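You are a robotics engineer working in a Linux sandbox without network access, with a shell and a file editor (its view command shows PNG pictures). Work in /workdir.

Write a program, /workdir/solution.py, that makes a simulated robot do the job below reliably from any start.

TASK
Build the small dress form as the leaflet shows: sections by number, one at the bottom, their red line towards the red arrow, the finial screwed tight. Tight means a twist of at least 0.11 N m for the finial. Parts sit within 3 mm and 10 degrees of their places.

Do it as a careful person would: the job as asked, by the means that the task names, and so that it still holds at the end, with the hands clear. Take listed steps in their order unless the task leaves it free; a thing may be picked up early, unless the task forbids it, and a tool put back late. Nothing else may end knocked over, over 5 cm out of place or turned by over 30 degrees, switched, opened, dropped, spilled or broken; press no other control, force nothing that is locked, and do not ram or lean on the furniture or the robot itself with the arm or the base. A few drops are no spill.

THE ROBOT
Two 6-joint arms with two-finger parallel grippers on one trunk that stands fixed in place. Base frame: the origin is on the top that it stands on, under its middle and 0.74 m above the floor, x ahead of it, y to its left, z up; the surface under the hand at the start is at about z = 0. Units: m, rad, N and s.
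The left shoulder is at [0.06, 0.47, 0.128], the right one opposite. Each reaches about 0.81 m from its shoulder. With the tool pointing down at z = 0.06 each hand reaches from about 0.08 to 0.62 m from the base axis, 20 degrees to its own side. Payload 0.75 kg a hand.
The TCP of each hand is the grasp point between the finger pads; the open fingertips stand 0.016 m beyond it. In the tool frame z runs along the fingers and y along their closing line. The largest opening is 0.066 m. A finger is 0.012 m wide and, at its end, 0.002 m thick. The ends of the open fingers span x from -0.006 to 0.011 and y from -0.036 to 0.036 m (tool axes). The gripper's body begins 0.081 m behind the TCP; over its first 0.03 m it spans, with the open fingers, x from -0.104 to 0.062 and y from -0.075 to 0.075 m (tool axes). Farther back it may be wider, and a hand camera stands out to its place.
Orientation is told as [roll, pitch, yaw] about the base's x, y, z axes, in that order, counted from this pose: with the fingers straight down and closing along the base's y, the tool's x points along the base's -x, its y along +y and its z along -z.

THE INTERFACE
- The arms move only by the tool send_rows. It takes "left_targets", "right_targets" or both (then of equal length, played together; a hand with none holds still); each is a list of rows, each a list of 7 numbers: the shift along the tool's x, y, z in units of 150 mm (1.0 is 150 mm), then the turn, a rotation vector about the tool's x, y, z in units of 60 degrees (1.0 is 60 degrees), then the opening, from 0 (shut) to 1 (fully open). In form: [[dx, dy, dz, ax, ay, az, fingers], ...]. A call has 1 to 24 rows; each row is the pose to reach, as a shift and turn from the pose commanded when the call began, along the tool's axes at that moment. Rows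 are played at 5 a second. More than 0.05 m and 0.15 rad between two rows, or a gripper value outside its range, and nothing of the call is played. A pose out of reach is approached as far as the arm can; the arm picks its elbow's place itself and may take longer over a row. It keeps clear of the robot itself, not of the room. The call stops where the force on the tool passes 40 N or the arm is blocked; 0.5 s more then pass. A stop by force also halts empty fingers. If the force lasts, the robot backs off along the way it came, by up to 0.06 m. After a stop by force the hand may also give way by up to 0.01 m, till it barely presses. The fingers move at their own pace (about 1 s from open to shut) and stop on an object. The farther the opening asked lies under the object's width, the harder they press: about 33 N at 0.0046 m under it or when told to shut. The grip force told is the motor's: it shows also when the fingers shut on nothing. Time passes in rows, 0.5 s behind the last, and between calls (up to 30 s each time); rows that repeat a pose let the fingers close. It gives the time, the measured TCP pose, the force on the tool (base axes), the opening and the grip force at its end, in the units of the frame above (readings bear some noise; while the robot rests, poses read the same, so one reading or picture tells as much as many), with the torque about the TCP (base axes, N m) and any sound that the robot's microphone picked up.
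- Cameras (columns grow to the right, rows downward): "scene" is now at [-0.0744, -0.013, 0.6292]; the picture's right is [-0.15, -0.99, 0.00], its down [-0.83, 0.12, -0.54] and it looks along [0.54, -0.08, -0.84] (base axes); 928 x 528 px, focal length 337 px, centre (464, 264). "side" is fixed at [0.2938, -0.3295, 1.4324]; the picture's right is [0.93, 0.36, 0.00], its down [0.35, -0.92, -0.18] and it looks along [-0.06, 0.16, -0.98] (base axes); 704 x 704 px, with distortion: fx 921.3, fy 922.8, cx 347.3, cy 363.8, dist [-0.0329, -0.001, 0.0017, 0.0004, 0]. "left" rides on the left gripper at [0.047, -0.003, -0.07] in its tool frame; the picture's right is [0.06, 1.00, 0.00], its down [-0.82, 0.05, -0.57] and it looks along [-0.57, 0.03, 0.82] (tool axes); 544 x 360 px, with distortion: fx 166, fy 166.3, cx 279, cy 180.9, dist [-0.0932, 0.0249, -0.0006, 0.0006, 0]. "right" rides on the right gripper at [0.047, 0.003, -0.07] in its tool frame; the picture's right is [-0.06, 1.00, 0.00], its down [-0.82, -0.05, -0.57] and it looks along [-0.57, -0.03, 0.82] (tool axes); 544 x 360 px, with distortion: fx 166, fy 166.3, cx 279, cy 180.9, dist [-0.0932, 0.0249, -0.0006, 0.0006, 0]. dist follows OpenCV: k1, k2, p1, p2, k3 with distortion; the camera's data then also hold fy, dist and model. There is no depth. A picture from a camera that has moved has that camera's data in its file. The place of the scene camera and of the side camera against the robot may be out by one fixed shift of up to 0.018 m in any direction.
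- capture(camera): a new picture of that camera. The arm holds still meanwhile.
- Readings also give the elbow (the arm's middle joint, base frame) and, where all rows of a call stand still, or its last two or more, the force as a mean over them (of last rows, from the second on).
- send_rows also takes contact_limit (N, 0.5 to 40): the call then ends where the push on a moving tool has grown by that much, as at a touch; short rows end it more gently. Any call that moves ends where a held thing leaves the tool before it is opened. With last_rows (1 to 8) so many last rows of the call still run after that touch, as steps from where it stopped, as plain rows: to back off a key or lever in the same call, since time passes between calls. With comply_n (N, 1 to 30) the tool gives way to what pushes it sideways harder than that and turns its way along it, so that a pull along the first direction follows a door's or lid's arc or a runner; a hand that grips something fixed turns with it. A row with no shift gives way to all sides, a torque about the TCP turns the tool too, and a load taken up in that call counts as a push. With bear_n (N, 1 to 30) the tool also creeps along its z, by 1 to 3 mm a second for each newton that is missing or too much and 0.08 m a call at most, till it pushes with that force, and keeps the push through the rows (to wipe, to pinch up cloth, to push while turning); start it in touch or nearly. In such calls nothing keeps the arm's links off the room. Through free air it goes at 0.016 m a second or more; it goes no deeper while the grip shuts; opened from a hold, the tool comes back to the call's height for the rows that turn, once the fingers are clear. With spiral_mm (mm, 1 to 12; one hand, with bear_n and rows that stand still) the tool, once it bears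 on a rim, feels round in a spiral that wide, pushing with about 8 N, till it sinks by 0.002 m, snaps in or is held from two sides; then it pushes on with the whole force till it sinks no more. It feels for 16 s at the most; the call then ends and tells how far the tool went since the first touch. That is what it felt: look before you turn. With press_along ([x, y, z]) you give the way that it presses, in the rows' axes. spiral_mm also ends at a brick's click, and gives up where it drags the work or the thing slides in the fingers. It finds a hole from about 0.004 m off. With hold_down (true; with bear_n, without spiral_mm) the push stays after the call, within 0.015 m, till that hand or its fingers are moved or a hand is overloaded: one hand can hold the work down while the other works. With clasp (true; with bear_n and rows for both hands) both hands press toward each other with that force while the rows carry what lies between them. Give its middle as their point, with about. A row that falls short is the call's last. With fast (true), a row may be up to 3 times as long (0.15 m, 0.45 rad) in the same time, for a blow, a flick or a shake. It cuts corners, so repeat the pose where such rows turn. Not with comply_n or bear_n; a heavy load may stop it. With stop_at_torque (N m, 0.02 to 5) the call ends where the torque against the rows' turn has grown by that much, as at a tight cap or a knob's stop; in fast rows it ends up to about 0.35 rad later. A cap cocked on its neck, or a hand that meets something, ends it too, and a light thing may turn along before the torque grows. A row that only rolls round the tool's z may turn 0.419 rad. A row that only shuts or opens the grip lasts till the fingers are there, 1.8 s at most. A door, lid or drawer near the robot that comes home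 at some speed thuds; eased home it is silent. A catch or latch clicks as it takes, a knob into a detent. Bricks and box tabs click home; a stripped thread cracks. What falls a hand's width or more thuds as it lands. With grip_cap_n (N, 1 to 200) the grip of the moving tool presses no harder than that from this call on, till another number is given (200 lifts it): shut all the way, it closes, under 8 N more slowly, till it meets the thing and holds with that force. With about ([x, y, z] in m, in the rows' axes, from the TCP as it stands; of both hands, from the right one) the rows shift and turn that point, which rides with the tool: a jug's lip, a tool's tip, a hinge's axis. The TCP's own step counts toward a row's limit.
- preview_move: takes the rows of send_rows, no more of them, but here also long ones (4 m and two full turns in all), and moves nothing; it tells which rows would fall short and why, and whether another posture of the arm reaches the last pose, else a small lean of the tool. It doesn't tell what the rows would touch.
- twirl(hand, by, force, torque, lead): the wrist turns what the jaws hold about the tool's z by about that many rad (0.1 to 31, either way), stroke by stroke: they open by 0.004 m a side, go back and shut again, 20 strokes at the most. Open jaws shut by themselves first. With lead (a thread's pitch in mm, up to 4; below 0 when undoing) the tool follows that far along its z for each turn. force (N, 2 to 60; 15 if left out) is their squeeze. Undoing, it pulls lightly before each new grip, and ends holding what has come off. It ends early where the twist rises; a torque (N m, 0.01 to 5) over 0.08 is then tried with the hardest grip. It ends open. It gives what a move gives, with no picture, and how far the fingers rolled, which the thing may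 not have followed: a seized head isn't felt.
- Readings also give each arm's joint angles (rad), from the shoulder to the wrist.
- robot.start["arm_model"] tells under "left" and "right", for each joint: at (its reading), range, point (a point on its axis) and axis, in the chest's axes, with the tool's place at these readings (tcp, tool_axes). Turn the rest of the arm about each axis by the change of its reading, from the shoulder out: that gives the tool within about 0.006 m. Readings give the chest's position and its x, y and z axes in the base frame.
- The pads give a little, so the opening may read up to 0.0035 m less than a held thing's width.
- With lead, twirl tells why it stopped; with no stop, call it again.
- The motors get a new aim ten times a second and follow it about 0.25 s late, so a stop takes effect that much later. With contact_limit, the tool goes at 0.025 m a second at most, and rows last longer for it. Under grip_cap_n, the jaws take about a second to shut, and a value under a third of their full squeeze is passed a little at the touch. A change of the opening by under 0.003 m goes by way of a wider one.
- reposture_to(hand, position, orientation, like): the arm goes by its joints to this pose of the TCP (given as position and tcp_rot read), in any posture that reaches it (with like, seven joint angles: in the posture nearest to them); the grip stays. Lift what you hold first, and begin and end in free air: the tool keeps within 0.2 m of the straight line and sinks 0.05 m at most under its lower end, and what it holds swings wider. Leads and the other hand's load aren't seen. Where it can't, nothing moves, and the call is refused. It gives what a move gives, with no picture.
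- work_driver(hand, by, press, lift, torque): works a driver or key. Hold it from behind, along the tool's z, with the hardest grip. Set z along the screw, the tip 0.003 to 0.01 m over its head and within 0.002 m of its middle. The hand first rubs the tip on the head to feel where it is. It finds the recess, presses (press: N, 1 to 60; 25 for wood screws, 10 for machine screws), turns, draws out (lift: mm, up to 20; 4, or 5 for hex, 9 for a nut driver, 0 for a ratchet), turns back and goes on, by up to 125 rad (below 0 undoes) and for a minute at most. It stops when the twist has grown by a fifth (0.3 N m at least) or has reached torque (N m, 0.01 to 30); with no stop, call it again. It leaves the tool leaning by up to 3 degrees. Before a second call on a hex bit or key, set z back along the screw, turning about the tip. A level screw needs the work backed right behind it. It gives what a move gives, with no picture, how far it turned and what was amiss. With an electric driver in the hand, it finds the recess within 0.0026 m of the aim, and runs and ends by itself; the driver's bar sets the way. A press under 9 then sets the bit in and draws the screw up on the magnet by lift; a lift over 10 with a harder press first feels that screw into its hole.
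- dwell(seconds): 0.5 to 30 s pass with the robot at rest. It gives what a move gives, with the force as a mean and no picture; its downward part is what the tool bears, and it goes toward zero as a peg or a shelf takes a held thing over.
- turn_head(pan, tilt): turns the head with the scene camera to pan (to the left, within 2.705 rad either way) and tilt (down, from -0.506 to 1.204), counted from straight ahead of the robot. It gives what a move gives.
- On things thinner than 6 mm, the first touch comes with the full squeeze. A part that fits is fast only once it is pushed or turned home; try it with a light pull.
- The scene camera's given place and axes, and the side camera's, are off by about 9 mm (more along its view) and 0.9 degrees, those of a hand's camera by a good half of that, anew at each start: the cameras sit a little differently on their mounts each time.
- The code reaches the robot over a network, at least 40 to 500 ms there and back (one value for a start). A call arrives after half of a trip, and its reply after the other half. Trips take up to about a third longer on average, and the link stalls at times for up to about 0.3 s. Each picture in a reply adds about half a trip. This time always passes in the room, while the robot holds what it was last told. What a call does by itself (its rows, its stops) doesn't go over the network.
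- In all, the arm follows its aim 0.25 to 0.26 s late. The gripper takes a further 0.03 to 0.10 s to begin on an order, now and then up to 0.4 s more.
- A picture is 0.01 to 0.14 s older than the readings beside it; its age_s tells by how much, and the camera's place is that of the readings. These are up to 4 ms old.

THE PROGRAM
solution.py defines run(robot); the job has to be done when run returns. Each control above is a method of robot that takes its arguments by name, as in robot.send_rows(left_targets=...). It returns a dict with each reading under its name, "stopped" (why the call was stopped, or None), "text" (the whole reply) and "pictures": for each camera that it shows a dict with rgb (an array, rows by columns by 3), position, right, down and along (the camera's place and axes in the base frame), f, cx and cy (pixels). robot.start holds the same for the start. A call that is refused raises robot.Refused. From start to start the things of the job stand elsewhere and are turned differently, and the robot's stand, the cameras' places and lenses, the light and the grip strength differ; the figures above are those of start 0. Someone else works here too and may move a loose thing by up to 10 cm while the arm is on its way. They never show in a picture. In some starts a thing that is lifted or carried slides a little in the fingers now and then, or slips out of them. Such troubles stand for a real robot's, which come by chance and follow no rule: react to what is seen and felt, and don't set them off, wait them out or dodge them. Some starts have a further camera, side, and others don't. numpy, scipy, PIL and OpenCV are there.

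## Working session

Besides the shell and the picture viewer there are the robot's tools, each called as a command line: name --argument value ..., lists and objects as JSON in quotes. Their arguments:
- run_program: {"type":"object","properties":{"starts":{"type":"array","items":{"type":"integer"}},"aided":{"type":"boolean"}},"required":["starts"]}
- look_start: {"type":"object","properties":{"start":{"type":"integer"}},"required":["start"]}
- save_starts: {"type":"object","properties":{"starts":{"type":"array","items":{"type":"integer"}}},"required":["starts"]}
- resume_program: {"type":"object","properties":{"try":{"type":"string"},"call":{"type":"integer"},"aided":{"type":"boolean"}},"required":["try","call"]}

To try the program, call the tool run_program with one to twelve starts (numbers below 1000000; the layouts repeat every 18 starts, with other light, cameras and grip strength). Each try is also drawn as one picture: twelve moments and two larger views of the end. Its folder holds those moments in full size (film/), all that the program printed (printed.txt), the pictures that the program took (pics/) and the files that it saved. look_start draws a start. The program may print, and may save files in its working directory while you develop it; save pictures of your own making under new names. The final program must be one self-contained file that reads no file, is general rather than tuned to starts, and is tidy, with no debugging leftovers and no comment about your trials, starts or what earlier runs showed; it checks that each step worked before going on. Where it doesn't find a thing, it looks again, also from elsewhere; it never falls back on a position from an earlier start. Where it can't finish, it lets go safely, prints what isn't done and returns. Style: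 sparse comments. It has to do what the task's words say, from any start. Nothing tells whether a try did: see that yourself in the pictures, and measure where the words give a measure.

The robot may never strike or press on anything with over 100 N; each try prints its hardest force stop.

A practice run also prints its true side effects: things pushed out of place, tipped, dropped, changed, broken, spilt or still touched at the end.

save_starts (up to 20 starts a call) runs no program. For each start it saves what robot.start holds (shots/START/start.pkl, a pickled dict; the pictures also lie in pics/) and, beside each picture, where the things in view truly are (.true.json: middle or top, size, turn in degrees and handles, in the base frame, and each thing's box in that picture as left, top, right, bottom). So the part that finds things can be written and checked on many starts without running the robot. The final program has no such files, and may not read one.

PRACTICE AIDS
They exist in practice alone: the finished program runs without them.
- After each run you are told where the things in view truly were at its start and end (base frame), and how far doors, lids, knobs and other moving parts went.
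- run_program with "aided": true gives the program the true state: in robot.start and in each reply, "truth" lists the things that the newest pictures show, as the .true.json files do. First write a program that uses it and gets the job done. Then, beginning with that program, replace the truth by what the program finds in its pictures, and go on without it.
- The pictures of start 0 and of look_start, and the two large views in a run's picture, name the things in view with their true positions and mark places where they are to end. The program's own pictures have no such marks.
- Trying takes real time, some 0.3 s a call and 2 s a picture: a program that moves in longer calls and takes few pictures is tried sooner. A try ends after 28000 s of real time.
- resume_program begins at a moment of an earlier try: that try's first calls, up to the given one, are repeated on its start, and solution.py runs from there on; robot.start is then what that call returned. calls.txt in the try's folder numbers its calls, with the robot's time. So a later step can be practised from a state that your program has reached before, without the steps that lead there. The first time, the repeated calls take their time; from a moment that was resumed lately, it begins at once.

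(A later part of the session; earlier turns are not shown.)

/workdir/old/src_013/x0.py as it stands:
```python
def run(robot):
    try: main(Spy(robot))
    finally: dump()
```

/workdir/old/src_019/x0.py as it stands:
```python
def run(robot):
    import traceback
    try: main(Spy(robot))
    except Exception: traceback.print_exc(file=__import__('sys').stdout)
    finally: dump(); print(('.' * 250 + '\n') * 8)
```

```bash
cd /workdir && cat src/kit.py src/see.py src/plan.py
```

```text
POLE, HOLDER, FOOT, SOCKET = 0.247, 0.035, 0.034, 0.023
WOOD, CLOTH, BROWN, HOLE, INK, PLAIN = range(6)
DIGITS = {
    1: [(12.8, 4.2), (18, 6.9), (18, -6.9), (12.5, -6.9), (22.8, -6.9)],
    2: [(12.7, 3.6), (14.2, 5.9), (17.2, 6.4), (20.2, 5.4), (20.9, 2.9), (18.7, -0.6), (14.7, -3.6), (12.7, -7),
        (22.2, -7)],
    3: [(12.8, 4.4), (17.1, 6.6), (20.8, 4.7), (19.8, 1.2), (15.8, 0.2), (20.3, -1), (21.1, -4.3), (17.3, -6.6),
        (12.5, -4.3)],
    4: [(23.8, -3.4), (12.5, -3.4), (20.3, 7.3), (20.3, -7.5)],
    5: [(21.6, 6.5), (13.8, 6.5), (13.3, 0.2), (17.8, 1.4), (21.1, -0.8), (20.8, -4.8), (17.1, -6.5), (12.8, -4.3)],
    6: [(21.7, 4.5), (18.3, 6.6), (14.5, 4.2), (13.7, -1.8), (15.5, -6), (19, -6.6), (21.7, -3.8), (20.8, 0.2),
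        (18, 1), (14.5, -0.8)],
    7: [(8.2, 2.4), (14.2, 2.4), (10.5, -2.6)],
}


def trace(corners, count):
    """Evenly spaced points along a line of corners, with their tangents."""
    corners = np.array(corners, float)
    gone = np.r_[0, np.cumsum(norm(np.diff(corners, axis=0)))]
    at = (np.arange(count) + 0.5) * gone[-1] / count
    index = np.searchsorted(gone, at) - 1
    tangents = unit(np.diff(corners, axis=0))[index]
    return corners[index] + tangents * (at - gone[index])[:, None], tangents


def square(half, centre, count):
    return trace([centre + [x * half, y * half, 0] for x, y in ((1, 1), (-1, 1), (-1, -1), (1, -1), (1, 1))], count)


def edges(eye, groups):
    """An outline as points, tangents and kinds, from groups of (points, tangents, a point inside, kind)."""
    return (np.vstack([points for points, *_ in groups]),
            np.vstack([t * np.sign(dot(np.cross(t, p - inner), eye - p))[:, None] for p, t, inner, _ in groups]),
            np.concatenate([np.full(len(points), kind) for points, *_, kind in groups]))


class Part:
    """A piece of the kit, with its origin half way up its hole and its red line towards -y.

    Its rings are (height, half length, back, front) or (height, radius), in mm.
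    """

    def __init__(self, name, side, rings, digit=None, bore=0, hold=13):
        self.name, self.side, self.digit, self.bore = name, side, digit, bore / 1000
        self.rings = np.array([ring + ring[-1:] * (4 - len(ring)) for ring in rings]) / 1000
        self.height = self.rings[-1, 0]
        self.reach, back, front = self.rings[:, 1:].max(0)
        self.width = back + front
        self.hold = np.array([0, (back - front) / 2, hold / 1000 - self.height / 2])
        self.mark = Z * self.height / 2 * bool(digit)
        angle = np.linspace(0, 2 * np.pi, 48, endpoint=False)
        self.circle = np.c_[np.cos(angle), np.sin(angle), 0 * angle]
        x, y, _ = self.circle.T / np.linalg.norm(self.circle, 2.4 if digit else 2, axis=1)
        self.mesh = np.array([np.c_[x * half, y * np.where(y > 0, back, front), 0 * x + z - self.height / 2]
                              for z, half, back, front in self.rings])
        self.cloud = self.mesh[[0, len(rings) // 2, -1], ::4].reshape(-1, 3)
        self.pose, self.last_seen, self.views, self.mirages = None, None, [], []

    def found_at(self, pose):
        """Where both ends look alike, a lying part counts as toppled from where it stood, or off the board."""
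        last = self.last_seen or Pose([*np.clip(pose.p[:2], 0.02 - BOARD, BOARD - 0.02), 0])
        upward = Z + (last.R[:, 2] if last.tilt > 0.8 else unit((pose.p - last.p) * [1, 1, 0]))
        self.pose = self.last_seen = pose @ Pose(R=DOWN) if self.bore and pose.R[:, 2] @ upward < 0 else pose

    def outline(self, eye):
        mesh, top = self.mesh, Z * self.height / 2
        around = unit(np.roll(mesh, -1, 1) - np.roll(mesh, 1, 1))
        up = np.diff(mesh, axis=0)
        facing = dot(np.cross(around[1:] + around[:-1], up), eye - mesh[1:]) > 0
        seen = np.vstack([np.full(48, eye[2] < -top[2]), facing, np.full(48, eye[2] > top[2])])
        rims = seen[1:] != seen[:-1]
        flanks = facing & ~(np.roll(facing, 1, 1) & np.roll(facing, -1, 1))
        groups = [(*trace([p, p + step], int(norm(step) / self.reach * 7) + 1), 0 * top, self.side)
                  for p, step in zip(mesh[:-1][flanks], up[flanks])]
        if eye[2] > top[2] and self.digit:
            rims[-1] = False
            digit = [top + [x / 1000, y / 1000, 0] for x, y in DIGITS[self.digit]]
            groups += [(mesh[-1], around[-1], top, WOOD), (*square(0.006, top, 24), top, HOLE),
                       (*trace(digit, 30), top, INK)]
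        if (abs(eye[2]) if self.bore else -eye[2]) > top[2] + 0.2 * norm(eye) and not self.digit:
            end, centre = (-1, top) if eye[2] > 0 else (0, -top)
            groups.append((mesh[end][~rims[end]], around[end][~rims[end]], centre, PLAIN))
            groups += [(self.circle[::2] * self.bore / 2 + centre, around[0, ::2], centre, HOLE)] * bool(self.bore)
        groups.append((mesh[rims], around[rims], 0 * top, self.side))
        return edges(eye, groups)


def kit():
    """The parts in the leaflet's order."""
    faces = [(40, 28, 25), (42.5, 30.5, 26.7), (39, 26, 25.7), (31, 20, 22), (33, 20.7, 23.5), (38.5, 24, 33.2),
             (42.5, 25, 26), (17.7, 16, 14.5)]
    bulges = {7: [(8, 45, 24, 24), (15, 36, 20, 20)]}
    sections = [Part(f'section {k}', CLOTH, [(0, *faces[k - 1]), *bulges.get(k, []), (22, *faces[k])], k) for k in DIGITS]
    return [Part('pole', PLAIN, [(0, 5), (POLE * 1000, 5)], hold=58),
            Part('spacer', BROWN, [(0, 15), (8, 13.5), (32, 13.5), (40, 15)], bore=16, hold=22), *sections,
            Part('neck piece', CLOTH, [(0, 13.5), (18, 12.5)], bore=15, hold=12),
            Part('finial', BROWN, [(0, 12.7), (11, 11.7), (17, 13.2), (23, 13.5), (28, 11.5), (32, 5)], hold=20)]


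def shank(eye, low, high, count=40):
    """The edges of a stretch of the pole; heights count from its lower end."""
    corners = sorted((np.array([x, y, 0]) for x in (-0.005, 0.005) for y in (-0.005, 0.005)),
                     key=lambda c: np.cross(eye, c)[2] / dot(eye[:2] - c[:2], eye[:2]))[::3]
    stud = 0.003 * unit(np.cross(Z, eye))
    groups = []
    for corner, side in zip(corners, (-stud, stud)):
        line = [corner + (side - corner) * ramp(z, 0.228, 0.236) + Z * z for z in np.linspace(low, high, 60)]
        groups.append((*trace(line, count), Z * low, PLAIN))
    return groups


def pole_edges(low, high):
    def outline(eye):
        across = 0.004 * unit(np.cross(Z, eye))
        lower_end = [(*trace([across, -across], 12), Z, PLAIN)]
        return edges(eye, shank(eye, max(low, 0.003), high) + ([] if low else lower_end))
    return outline


def holder_edges(eye):
    """The block on the board with the pole in it; the origin is the pole's lower end."""
    middle = Z * HOLDER / 2
    faces = [sign * half for half in (0.015 * X, 0.015 * Y, middle) for sign in (1, -1)]
    groups = shank(eye, HOLDER + 0.02, 0.15, 24)
    for seen, unseen in itertools.product(faces, repeat=2):
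        if seen @ unseen == 0 and seen @ (eye - middle - seen) > 0 > unseen @ (eye - middle - unseen):
            along = 0.015 * unit(np.cross(seen, unseen))
            groups.append((*trace(middle + seen + unseen + [along, -along], 10), middle, WOOD))
    return edges(eye, groups)


def foot_edges(eye, bare=True):
    """The foot's rim, arrow, socket and boss; the origin is the socket's mouth, and the arrow points along -y."""
    rim, tangents = trace([[0.068 * np.cos(a), 0.068 * np.sin(a), -0.031] for a in np.linspace(0, 2 * np.pi, 90)], 48)
    used = bare | (np.abs(tangents @ unit(eye * [1, 1, 0])) > 0.85)
    arrow = np.array([(-9, -27, -22), (0, -57, -23), (9, -27, -22)]) / 1000
    socket = [(*square(0.0052, 0 * Z, 24), 0 * Z, HOLE), (*square(0.016, 0 * Z, 24), 0 * Z, PLAIN)]
    return edges(eye, [(rim[used], tangents[used], -0.031 * Z, PLAIN), (*trace(arrow, 24), arrow.mean(0), PLAIN),
                       *socket * bare])
def sample(image, pixels):
    pixels = np.asarray(pixels, np.float32)
    values = cv2.remap(image, pixels.reshape(-1, pixels.shape[-2], 2), None, cv2.INTER_CUBIC)
    return np.maximum(values, 0).reshape(pixels.shape[:-1] + image.shape[2:])


def contrast(a, b):
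    """From 0 to 1, how much two colours differ."""
    change = np.log((a + 40) / (b + 40))
    size = norm(2.5 * change - 1.5 * change.mean(-1, keepdims=True))
    return size / (size + 0.3)


def likeness(colours):
    """How much the colours are like the wood, the cloth and the brown of the parts."""
    r, g, b = np.moveaxis(np.log(colours + 8), -1, 0)
    red, warm = colours[..., 0], r - b
    return np.array([ramp(warm, 0.42, 0.56) * ramp(red, 60, 100) * ramp(r - g, 0.5, 0.36),
                     ramp(warm, 0.37, 0.3) * ramp(r - g, -0.1, -0.03) * ramp(warm + red / 1200, 0.1, 0.18),
                     np.maximum(ramp(warm, 0.2, 0.45) * ramp(red, 110, 80), ramp(warm - 1.55 * (g - b), 0.04, 0.08))])


def evidence(view, pose, outline, reach, count):
    """How much an edge of the right kind shows at shifts of up to reach metres across each point of an outline."""
    points, tangents, kinds = outline(pose.inv(view.pose.p))
    pixels = view.project(pose(points))
    across = unit(view.project(pose(points + 1e-4 * tangents)) - pixels)[:, ::-1] * [1, -1]
    zoom = view.focal[0] / np.median(norm(pose(points) - view.pose.p))
    shifts = np.linspace(-reach, reach, count) * zoom
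    deep = max(1.7, 0.0025 * zoom)
    far_in, near_in, on, near_out, far_out = [sample(view.rgb, pixels[:, None] + across[:, None] * (shifts + k)[:, None])
                                              for k in (-deep, -0.9, 0, 0.9, deep)]
    table = contrast(near_in, near_out)
    for kind in set(kinds):
        mine = kinds == kind
        inside, outside = far_in[mine], far_out[mine]
        if kind <= BROWN:
            table[mine] *= (0.25 + 0.75 * likeness(inside)[kind]) * (1 - 0.6 * likeness(outside)[kind])
        elif kind == HOLE:
            table[mine] *= near_in[mine, :, 0] < near_out[mine, :, 0]
        elif kind == INK:
            darker = np.log((np.sqrt(inside * outside)[..., 0] + 20) / (on[mine, :, 0] + 20))
            table[mine] = darker / (np.abs(darker) + 0.25)
    return table * (np.minimum(far_in, far_out).sum(-1) > 0), points, across / (shifts[1] - shifts[0])


def fit_edges(sights, pose, spread, scopes=(1.0, 0.4)):
    """Moves a model till its edges lie on those of the pictures; gives how well it fits, and the pose.

    A sight is a view and the function that gives the model's outline.
    """
    random = np.random.default_rng(0)
    first, spread = pose, np.array(spread, float)
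    for scope in scopes:
        tables, slopes = [], []
        for view, outline in sights:
            table, points, across = evidence(view, pose, outline, scope * (0.004 + 2.5 * max(*spread[:3], 0.002)), 101)
            shifted = np.array([view.project((pose + step / 100)(points)) for step in np.diag(spread)])
            slopes.append(100 * dot(shifted - view.project(pose(points)), across))
            tables.append(table)
        table, slope = np.vstack(tables), np.hstack(slopes)
        table[:, [0, -1]] = 0
        moved = (pose - first) / np.maximum(spread, 1e-3)
        middle, cover = np.zeros(6), np.eye(6) * scope ** 2
        for _ in range(16):
            steps = random.multivariate_normal(middle, cover, 400)
            fits = table[np.arange(len(table)), np.clip(steps @ slope + 50.5, 0, 100).astype(int)].mean(1)
            fits -= 0.002 * norm(steps + moved) ** 2
            best = steps[np.argsort(-fits)[:24]]
            middle, cover = best.mean(0), 0.2 * cover + 0.8 * (best - middle).T @ (best - middle) / len(best)
        pose = pose + middle * spread
    return fits.max(), pose


def rough_fit(sights, pose, reach):
    return np.mean([evidence(view, pose, outline, reach, 5)[0].max(1).mean() for view, outline in sights])


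def fit_held(sights, pose, spread, pad, step):
    """As fit_edges, for a thing between the finger pads, where it may have slid, or swung about the closing line."""
    slides = np.linspace(-0.012, 0.012, 5)
    poses = [pad @ Pose([x, 0, z], rot(Y * swing * DEG)) @ pad.inv @ pose
             for swing in range(-60, 61, step) for x in slides for z in slides]
    poses.sort(key=lambda other: -rough_fit(sights, other, 0.003))
    kept = fit_edges(sights, pose, spread)
    slipped = max((fit_edges(sights, other, spread) for other in poses[:4]), key=lambda fit: fit[0])
    return slipped if slipped[0] > kept[0] + 0.02 else kept


def blur(image, size):
    return cv2.GaussianBlur(image.astype(np.float32), (0, 0), size)


def peaks(view, level, strength):
    """The places on a level where a function of the picture, seen from above in steps of 2 mm, is strongest."""
    places = np.stack(np.meshgrid(np.arange(-0.4, 0.4, 0.002), np.arange(-0.7, 0.7, 0.002), [level]), -1)[:, :, 0]
    value = strength(sample(view.rgb, view.project(places)))
    found = (value == ndimage.maximum_filter(value, 21)) & (value > 0.3)
    found &= norm(places - view.pose.p) < 3 * view.pose.p[2] + 0.1
    middles = []
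    for row, column in np.argwhere(found)[np.argsort(-value[found])]:
        near = np.s_[max(row - 16, 0):row + 17, max(column - 16, 0):column + 17]
        labels = ndimage.label(value[near] > 0.7 * value[row, column])[0]
        middles.append(places[near][labels == labels[min(row, 16), min(column, 16)]].mean(0))
    return middles


def find_fixture(view, outline, turn, poses):
    """The best of some rough upright poses of an outline, fitted, or None."""
    poses = sorted(poses, key=lambda pose: -rough_fit([(view, outline)], pose, 0.003))
    fits = [fit_edges([(view, outline)], pose, [0.004, 0.004, 0, 0, 0, turn]) for pose in poses[:4]]
    quality, pose = max(fits, key=lambda fit: fit[0], default=(0, None))
    LOG['q'] = [f[0] for f in fits]  #D
    return pose if quality > 0.33 else None


def find_foot(view):
    def arrow(colours):
        return blur(ramp(colours[..., 0] / (colours[..., 1] + 8), 1.6, 2.2), 2) * blur(colours[..., 1] < 100, 8)
    return find_fixture(view, foot_edges, 0.1, [upright(spot, yaw * DEG) @ Pose([0, 0.035, 0.022])
                                                for spot in peaks(view, MAT + FOOT - 0.022, arrow)[:4]
                                                for yaw in range(0, 360, 10)])


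def find_holder(view):
    def block(colours):
        wood = likeness(colours)[WOOD]
        return 2 * (blur(wood, 4) - blur(wood, 12))
    return find_fixture(view, holder_edges, 0, [upright(spot + [x, y, -HOLDER / 2])
                                                for spot in peaks(view, MAT + HOLDER / 2, block) if floor(spot)
                                                for x in np.linspace(-0.012, 0.012, 5) for y in (-0.005, 0, 0.005)])


def find_leaflet(view, brightness):
    """The ends of the leaflet's lower edge, or None."""
    white = (blur(view.rgb, 1).min(2) > brightness).astype(np.uint8)
    labels, count = ndimage.label(cv2.morphologyEx(white, cv2.MORPH_CLOSE, np.ones((9, 9), np.uint8)))
    sizes = np.bincount(labels.ravel(), white.ravel())
    if sizes.max() < 3000:
        return None
    places = view.on_level(np.argwhere(labels == sizes.argmax())[:, ::-1], 0)
    outward = max(rot(np.outer(np.arange(-15, 16) * DEG, Z))[:, :, 0],
                  key=lambda way: np.sum(places @ way < (places @ way).min() + 0.01))
    edge = places[places @ outward < (places @ outward).min() + 0.015]
    ends = edge[[edge[:, 1].argmin(), edge[:, 1].argmax()]] - 0.01 * outward
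    return list(ends) if 0.4 < norm(ends[1] - ends[0]) < 0.47 else None


def spots(view, part):
    """Places, on a level through the part, where a picture may show a part of its sort."""
    def holed(colours):
        red = colours[..., 0] + 10
        dark = 1 - blur(red, 1.6) / cv2.morphologyEx(red, cv2.MORPH_CLOSE, np.ones((11, 11)))
        return 2.5 * dark * blur(likeness(colours)[WOOD if part.digit else CLOTH] * (red > 110), 4)

    def lump(colours):
        like = likeness(colours)[part.side] * ramp(colours[..., 0] / (colours[..., 1] + 8), 2.1, 1.7)
        return np.maximum(2 * (blur(like, 4) - blur(like, 12)), 2 * holed(colours) * (part.side == CLOTH))
    return peaks(view, 0.031, holed) if part.digit else peaks(view, 0.02, lump)


def rests(part, axes, eye, spot):
    """The ways in which a part seen at a spot may rest: on the board, on the table, or across the edge."""
    points = part.mesh.reshape(-1, 3) @ axes.T
    depth = -points[:, 2].min()
    axis = np.argmax(np.abs(spot[:2]) - BOARD)
    out = np.eye(3)[axis] * np.sign(spot[axis])
    extent = (points[points[:, 2] < 0.002 - depth] @ out).max()
    slope = MAT / max(extent + max(spot @ out - BOARD[axis], 0.004), 0.015)
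    for height, tilt, least, most in ((MAT, 0, -1, 0.005), (0, 0, extent - 0.005, 1),
                                      (slope * extent, np.arctan(slope), -0.005, extent + 0.003)):
        rest = Pose(Z * (height + depth), rot(np.cross(Z, out) * tilt) @ axes)
        rest += eye + (spot - eye) * (rest(part.mark) - eye)[2] / (spot - eye)[2] - rest(part.mark)
        if least < rest.p @ out - BOARD[axis] < most:
            yield rest


def refit(views, part, pose, doubt):
    """The fit of a resting part near a pose; odd ways of resting count a little less."""
    askew = abs(wrap(pose.tilt, np.pi / 2)) > 3 * DEG
    spread = [doubt, doubt] + ([0.0015, 0.07, 0.07] if askew else [0.0004, 0.008, 0.008]) + [doubt * 40]
    quality, pose = fit_edges([(view, part.outline) for view in views], pose, spread)
    return quality - 0.015 * askew - 0.015 * (pose.tilt > 0.8), pose


def match(views, part, spot, least=0.3):
    """The best fit of a part at a spot of the first view, as (quality, pose)."""
    if part.digit:
        turns = rot(np.outer(np.arange(0, 360, 15) * DEG, Z))
    else:
        turns = [np.eye(3), *rot(np.outer(np.arange(0, 180 if part.bore else 360, 30) * DEG, Z)) @ rot(Y * np.pi / 2)]
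    rough = [(rough_fit([(view, part.outline) for view in views], rest, 0.002), rest)
             for axes in turns for rest in rests(part, axes, views[0].pose.p, spot)]
    poses = [pose for quality, pose in sorted(rough, key=lambda fit: -fit[0]) if quality > least * 0.7]
    chosen = [pose for pose in poses if pose.tilt < 0.8][:3] + [pose for pose in poses if pose.tilt > 0.8][:5]
    return max((refit(views, part, pose, 0.004) for pose in chosen), key=lambda fit: fit[0], default=(0, None))


def find_parts(view, parts, taken):
    """Those of the parts that a picture shows beside some known obstacles, as {part: (quality, pose)}."""
    places, fits, found = {}, [], {}
    for part in parts:
        sort = bool(part.digit), part.side
        if sort not in places:
            places[sort] = [spot for spot in spots(view, part)
                            if distance(np.linspace(spot - 0.004 * Z, view.pose.p, 80)[:40], taken).min() > -0.003][:24]
        fits += [(*match([view], part, spot), part) for spot in places[sort]
                 if sum(norm(spot - mirage) < 0.03 for mirage in part.mirages) < 2]
    LOG['fits'] = [(q, p.p, p.R, part.name) for q, p, part in fits if p]  #D
    for quality, pose, part in sorted(fits, key=lambda fit: -fit[0] - 0.1 * bool(fit[2].digit)):
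        if quality > 0.3 and part not in found and all(
                norm(pose.p - other.p) > 0.45 * (part.width + rival.width) for rival, (_, other) in found.items()):
            found[part] = quality, pose
    return found


def find_strays(view, taken):
    """Obstacles for whatever covers the mat besides the known ones."""
    places = np.array(list(itertools.product(np.arange(-0.13, 0.131, 0.01), np.arange(-0.42, 0.421, 0.01), [MAT])))
    places = places[sample(blur(view.green, 2), view.project(places)) < 0.1]
    sight = np.linspace(places, view.pose.p, 160)[:80]
    return [post(place, place, 0.01, 0.035) for place in places[distance(sight, taken).min(0) > 0.005]]
def block(*spans):
    return np.array(list(itertools.product(*[np.linspace(a, b, int((b - a) / 18) + 2) for a, b in spans]))) / 1000


HAND = np.vstack([block((-20, 20), (-75, 75), (-110, -81)), block((35, 62), (-14, 14), (-100, -73)),
                  block((-105, -88), (-21, 21), (-130, -96)), block((-80, -30), (-21, 21), (-140, -105)),
                  block((-35, 35), (-40, 40), (-190, -120))])
FINGER = np.array([(x, y, z) for z in range(16, -80, -12) for y in (0, 7 - z / 4)
                   for x in (-5 + z / 6, 13 - z / 3.5)]) / 1000


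def post(a, b, radius, top):
    """An obstacle: all that lies within a radius of a level segment and below a top."""
    return [*a[:2], *b[:2], radius, top]


def distance(points, posts):
    """From each point to the nearest obstacle."""
    least = np.full(points.shape[:-1], 1.0)
    for ax, ay, bx, by, radius, top in posts:
        x, y, u, v = points[..., 0] - ax, points[..., 1] - ay, bx - ax, by - ay
        share = np.clip((x * u + y * v) / (u * u + v * v + 1e-9), 0, 1)
        least = np.minimum(least, np.maximum(np.hypot(x - share * u, y - share * v) - radius, points[..., 2] - top))
    return least


def footprint(part, pose):
    points = pose(part.cloud)
    middle = points.mean(0)
    axes = np.linalg.svd((points - middle)[:, :2], full_matrices=False)[2]
    long, short = np.abs((points - middle)[:, :2] @ axes.T).max(0)
    half = axes[0] * max(long - short, 0)
    return post(middle[:2] - half, middle[:2] + half, short + 0.002, points[:, 2].max())


def slope(right, left):
    """The leaflet as obstacles, from the ends of its lower edge."""
    along = unit(np.subtract(left, right))
    back = np.cross(along, Z)
    return [post(right + 0.02 * along + back * depth, left - 0.02 * along + back * depth, 0.03, top)
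            for depth, top in zip(np.linspace(0.03, 0.16, 6), np.minimum(np.arange(1, 7) * 0.054, 0.27))]


def pedestal(arm):
    """The room round an arm's own base that the robot keeps its hand out of."""
    return [post(arm.shoulder, arm.shoulder, 0.115, 0.085), post(arm.shoulder, arm.shoulder, 0.065, 0.175)]


def floor(points):
    return np.where((np.abs(points[..., :2]) < BOARD).all(-1), MAT, 0.0)


def hand_points(gap):
    finger = FINGER + Y * gap / 2
    return np.vstack([HAND, finger, finger * [1, -1, 1]])


def off_floor(pose):
    """A hand pose, raised as far as needed for the open fingertips to clear the board and the table."""
    tips = pose(block((-2, 8.5), (-35, 35), (16, 16)))
    return pose + Z * max((floor(tips) - tips[:, 2]).max() + 0.0005, 0)


def clearance(arm, q, posts, gap=OPEN, carried=None, ground=0.01):
    """The room around the arm for each joint set; the table counts as farther off by ground."""
    elbow, wrist, tcp, _, axes = arm.chain(np.atleast_2d(q))
    cloud = hand_points(gap) if carried is None else np.vstack([hand_points(gap), carried])
    points = np.einsum('kij,nj->kni', axes, cloud) + tcp[:, None]
    links = np.concatenate([np.linspace(elbow, wrist, 10, axis=1), (elbow + arm.shoulder)[:, None] / 2], 1)
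    return np.min([distance(points, posts).min(1), (points[..., 2] - floor(points)).min(1) + ground,
                   distance(links, posts).min(1) - 0.04,
                   distance(points, pedestal(arm)).min(1) + 0.015], axis=0)


def passable(arm, poses, posts, gap=OPEN):
    """The least room along a row of nearby poses; below zero where the joints cannot follow it."""
    for read in map(arm.reading_for, poses):
        if arm.slack(read) < 0.03 or distance(read(hand_points(gap)), pedestal(arm)).min() < 0:
            return -1.0
    q = np.array([arm.joints(pose) for pose in poses])
    return clearance(arm, q, posts, gap).min() if np.abs(np.diff(q, axis=0)).max(initial=0) < 1.5 else -1.0


def route(arm, goal, posts):
    """Joint sets that lead to a true pose with room to spare."""
    start, end = arm.joints(arm.pose), arm.joints(goal)
    carried = arm.load and arm.in_hand(arm.load.cloud)
    room = lambda q: clearance(arm, q, posts, arm.gap, carried, 0.0)
    first, last = room([start, end])
    pace = np.array([0.4, 0.4, 0.35, 0.15, 0.2, 0.1])

    def lifted(pose, rise, pull):
        return arm.joints(pose + (Z * rise + (arm.shoulder - pose.p) * [pull, pull, 0]))

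    def shortfall(stops):
        q = np.vstack([np.linspace(a, b, int(norm((b - a) * pace) / 0.015) + 2) for a, b in zip(stops, stops[1:])])
        gone = np.r_[0, np.cumsum(norm(np.diff(q, axis=0) * pace))]
        wanted = np.minimum(np.minimum(first + 0.1 * gone, last + 0.1 * (gone[-1] - gone)) - 0.003, 0.025)
        return (wanted - room(q)).max()

    random = np.random.default_rng(0)
    routes = [[start, end]]
    for _ in range(150):
        a, b = [lifted(pose, random.uniform(0, 0.2), random.uniform(-0.1, 0.5)) for pose in (arm.pose, goal)]
        between = a + (b - a) * random.uniform(0, 1, 6)
        stops = [[a], [b], [a, b], [between], [a, between, b]][random.integers(5)]
        if all((q > arm.limits[:, 0] + 0.15).all() and (q < arm.limits[:, 1] - 0.15).all()
               and q[2] > arm.crook + 0.35 and q[4] > 0.3 for q in stops):
            routes.append([start, *stops, end])
    best = 0.015, None
    for stops in sorted(routes, key=lambda stops: norm(np.diff(stops, axis=0) * pace).sum()):
        best = min(best, (shortfall(stops), stops), key=lambda b: b[0])
        if best[0] <= 0:
            break
    if best[0] > 0: note('route shortfall', best[0], first, last)  #D
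    if best[1] is None:
        raise Trouble(f'there is no free way for the {arm.name} arm')
    shifts = np.linspace(arm.joints(arm.read) - start, arm.joints(arm.reading_for(goal)) - end, len(best[1]))
    return best[1] + shifts
```

```bash
cd /workdir && cat src/bench.py; cat src/x0.py build.py
```

```text
def raised(pose, rise):
    return pose + Z * rise


def alike(part, pose, before):
    """The pose of a part; a round one is turned about its axis to lie as near as it can to an earlier pose."""
    normal = np.cross(before.R[:, 2], pose.R[:, 2])
    swing = rot(unit(normal) * np.arctan2(norm(normal), before.R[:, 2] @ pose.R[:, 2]))
    return pose if part.digit else Pose(pose.p, swing @ before.R)


class Bench:
    """What stands where, and how the arms get about in it."""

    def __init__(self, robot):
        self.robot = robot
        self.parts = kit()
        self.pole, self.finial = self.parts[0], self.parts[-1]
        self.arms, self.built, self.strays = [], [], []
        self.leaflet = slope([BOARD[0] + 0.03, -0.35, 0], [BOARD[0] + 0.03, 0.35, 0])
        self.base = self.head = self.pan = self.socket = self.holder = None

    def seat(self, part):
        """Where a part belongs."""
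        below = self.parts[1:self.parts.index(part)]
        return raised(self.socket, part.height / 2 + (-SOCKET if part is self.pole else sum(p.height for p in below)))

    def posts(self, without=()):
        found = [post(self.base.p - 0.1 * X, self.base.p - 0.04 * X, 0.05, 0.5), *self.leaflet]
        if self.socket:
            mouth = self.socket.p
            found += [post(mouth, mouth, 0.068, mouth[2] - 0.02), post(mouth, mouth, 0.022, mouth[2])]
        if self.holder:
            found.append(post(self.holder.p, self.holder.p, 0.022, MAT + HOLDER))
        return found + [footprint(part, part.pose) for part in self.parts if part.pose and part not in without]

    def route(self, arm, pose):
        others = [post(other.shoulder, other.pose.p, 0.08, 0.7) for other in self.arms if other is not arm]
        return route(arm, pose, self.posts() + others)

    def go(self, arm, pose, **options):
        arm.sweep(self.route(arm, pose), **options)

    def park(self, but=None):
        for arm in self.arms:
            home = tool((arm.shoulder + [0.24, 0.03 * arm.side, 0]) * [1, 1, 0] + 0.22 * Z, -arm.side * 45 * DEG)
            if arm is not but and norm(arm.pose.p - home.p) > 0.05:
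                self.go(arm, home, rest=0)

    def scene(self, pan=0.0):
        turned, self.pan = pan != self.pan, pan
        if turned:
            self.robot.turn_head(pan=pan, tilt=1.1)
        view = View(self.robot.capture(camera='scene')['pictures']['scene'])
        self.base = self.base or find_board(view)
        if self.base:
            view.pose = (self.head or self.base) @ view.told
            fit = fit_board(view) if turned or not self.head else fit_grid(view)
            if fit:
                view.pose, self.head = fit[0], fit[0] @ view.told.inv
        keep_view('scene', view)  #D
        return view

    def find_fixtures(self):
        for pan in 0.0, 0.7, -0.7:
            view = self.scene(pan)
            if self.head:
                self.socket, self.holder = find_foot(view) or self.socket, find_holder(view) or self.holder
            if self.holder:
                self.pole.pose, self.pole.views = raised(self.holder, POLE / 2), [view]
            if self.socket and self.holder:
                return view

    def begin(self):
        if not self.arms:
            self.find_fixtures()
            if not self.head:
                raise Trouble('the board is not to be seen')
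            self.arms = [Arm(self.robot, name, self.base) for name in ('left', 'right')]
            for arm in self.arms:
                arm.look(self.robot.start['pictures'][arm.name], search=6 * DEG)
        self.park()
        view = self.find_fixtures()
        if not view:
            raise Trouble('the foot or the pole is not to be seen')
        edge = find_leaflet(view, 185) or find_leaflet(view, 170) or find_leaflet(view, 155)
        if edge:
            self.leaflet = slope(*edge)
        note('socket', fp(self.socket), 'holder', fp(self.holder), 'leaflet', edge and [fmt(e) for e in edge])  #D
        self.survey(view)
        for arm in self.arms[::-1]:
            self.park(but=arm)
            self.calibrate(arm)

    def calibrate(self, arm):
        for x, y, z, heading, lean in ((-0.03, 0.32, 0.13, -70, 0), (-0.05, 0.3, 0.13, 90, 0), (-0.03, 0.3, 0.13, 180, 0),
                                       (-0.07, 0.2, 0.12, 90, 45), (-0.07, 0.03, 0.12, 90, 45), (-0.06, 0.03, 0.28, 90, 48)):
            pose = tool([x, y * arm.side, z], -arm.side * heading * DEG, lean * DEG)
            if passable(arm, [pose], self.posts()) > 0.02:
                self.go(arm, pose)
                arm.look(search=6 * DEG)

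    def watch_foot(self, view):
        """Follows the foot, and what is built on it, if it has shifted."""
        sights = [(view, lambda eye: foot_edges(eye, bare=False))]
        quality, pose = fit_edges(sights, self.socket, [0.003, 0.003, 0, 0, 0, 0.05])
        if quality < 0.5:
            quality, pose = fit_edges(sights, find_foot(view) or pose, [0.003, 0.003, 0, 0, 0, 0.05])
        if quality > 0.5 and norm((pose - self.socket) * [1, 1, 1, 0, 0, 0.05]) > 0.0013:
            note('FOOT MOVED %.2f' % quality, fmt(pose - self.socket), fp(pose), ft('foot'))  #D
            for part in self.built:
                part.pose = pose @ self.socket.inv @ part.pose
            self.socket = pose

    def survey(self, view):
        """Finds the loose parts that are not, or no longer, where they were thought to be."""
        if self.pole not in self.built and not self.pole.pose:
            self.find_pole(view)
        loose = [part for part in self.parts[1:] if part not in self.built]
        unsure = [part for part in loose if not part.pose or refit([view], part, part.pose, 0.002)[0] < 0.42]
        for part, (quality, pose) in find_parts(view, unsure, self.posts(unsure)).items():
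            note('survey', part.name, '%.2f' % quality, fe(part, pose))  #D
            if quality > (0.45 if part.digit else 0.5):
                part.found_at(pose)
                part.views = [view]
        if view.pose.p[2] > 0.45:
            self.strays = find_strays(view, self.posts())
            if len(self.strays) > 8: note('strays', len(self.strays), [p.name for p in loose if not p.pose])  #D

    def find_pole(self, view):
        quality, pose = fit_edges([(view, pole_edges(0.06, POLE))], self.holder, [0.002, 0.002, 0, 0.02, 0.02, 0])
        note('pole in holder? %.2f' % quality, ft('pole'))  #D
        if quality > 0.4:
            self.pole.pose, self.pole.views = raised(self.holder, POLE / 2), [view]

    def lookouts(self):
        """Views from ever more places."""
        self.park()
        for pan in 0.0, 0.7, -0.7:
            yield self.scene(pan)
        for arm in self.arms:
            for x, y in (0.06, 0.5), (0.08, 0.32), (0.06, 0.14), (-0.15, 0.14), (-0.08, 0.34):
                pose = tool([x, y * arm.side, 0.16], -arm.side * 90 * DEG, -10 * DEG)
                if passable(arm, [pose], self.posts()) > 0.02:
                    self.go(arm, pose)
                    yield arm.look()
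            yield self.scene()
            self.park()

    def search(self, part):
        for view in self.lookouts():
            self.survey(view)
            if part.pose:
                return
        raise Lost(f'the {part.name} is not to be found')

    def inspect(self, arm, part):
        """Has a close look at a part; its pose is None if it is not there."""
        view, before = arm.look(), part.pose
        LOG['views'][-1]['what'] = ('inspect', part.name)  #D
        part.views = part.views[:1] + part.views[1:][-1:] + [view]
        if part is self.pole:
            _, self.holder = fit_edges([(v, holder_edges) for v in part.views], self.holder, [0.002, 0.002, 0, 0, 0, 0])
            part.pose = raised(self.holder, POLE / 2)
            return
        joint, pose = match(part.views, part, before(part.mark))
        quality, close = refit([view], part, pose or before, 0.002)
        note('inspect', part.name, '%.2f %.2f' % (joint, quality), fe(part, pose), 'own', fe(part, close))  #D
        if pose and quality > 0.35 and norm(close.p - pose.p) < 0.004:
            part.found_at(pose)
            part.pose = alike(part, part.pose, before)
        else:
            part.pose = None
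            part.mirages.append(before.p)

    def view_form(self):
        """Views of the form from a hand's camera and from the scene camera."""
        views = []
        arm = min(self.arms, key=lambda arm: norm(arm.pose.p - self.socket.p))
        pose = tool(self.socket.p + [0, 0.08 * arm.side, 0.24], -arm.side * 90 * DEG, 36 * DEG)
        if passable(arm, [pose], self.posts()) > 0.01:
            self.go(arm, pose)
            views.append(arm.look())
        self.park()
        views.append(self.scene())
        self.watch_foot(views[-1])
        return views

    def seated(self, part, rise=0.0):
        """Looks whether a part is in its place, or above it by some rise, and keeps the books on it."""
        views, seat = self.view_form(), raised(self.seat(part), rise)
        LOG['views'][-1]['what'] = LOG['views'][-2]['what'] = ('placed', part.name)  #D
        if part is self.pole:
            quality, pose = fit_edges([(view, pole_edges(0.04, POLE)) for view in views], raised(self.socket, -SOCKET),
                                      [0, 0, 0, 0.02, 0.02, 0])
            pose = pose @ Pose(Z * POLE / 2)
        else:
            quality, pose = fit_edges([(view, part.outline) for view in views], seat, [0.002, 0.002, 0.003, 0, 0, 0.1])
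        pose = alike(part, pose, seat)
        miss = pose - seat
        note('PLACED', part.name, '%.2f' % quality, fmt(miss), 'true', fe(part, seat, -1), 'pole', ft('pole'))  #D
        there = quality > 0.3 and abs(miss[2]) < (0.009 if part is self.finial else 0.005) and abs(miss[5]) < 12 * DEG
        self.built = self.parts[:self.parts.index(part) + there]
        part.pose, self.pole.views = pose if there else None, views
        self.survey(views[-1])
        return there
plain_run = run
def run(robot):
    import traceback
    try: plain_run(robot)
    except Exception: traceback.print_exc(file=__import__('sys').stdout)
    finally: dump(); print((' ' * 250 + '\n') * 9 + '.')
import sys,re,os,glob,pickle,base64
# build.py [final] files...   env CP=run,start,call embeds a checkpoint
args=sys.argv[1:]; final=args[0]=='final'
if final: args=args[1:]
txt='\n\n'.join(open(f'src/{a}.py').read().strip('\n')+'\n' for a in args)
if final: txt=''.join(l for l in txt.splitlines(True) if not l.rstrip().endswith('#D'))
elif os.environ.get('CP'):
    r,s,c=os.environ['CP'].split(',')
    cp=pickle.load(open(glob.glob(f'runs/{int(r):03d}_start{s}*/log.pkl')[0],'rb'))['cp'][int(c)]
    txt+='\nimport base64\nCP = pickle.loads(base64.b64decode(%r))\n'%base64.b64encode(pickle.dumps(cp))
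else: txt+='\nCP = None\n'
open(os.environ.get('OUT','solution.py'),'w').write(txt)
compile(txt,'s','exec')
```

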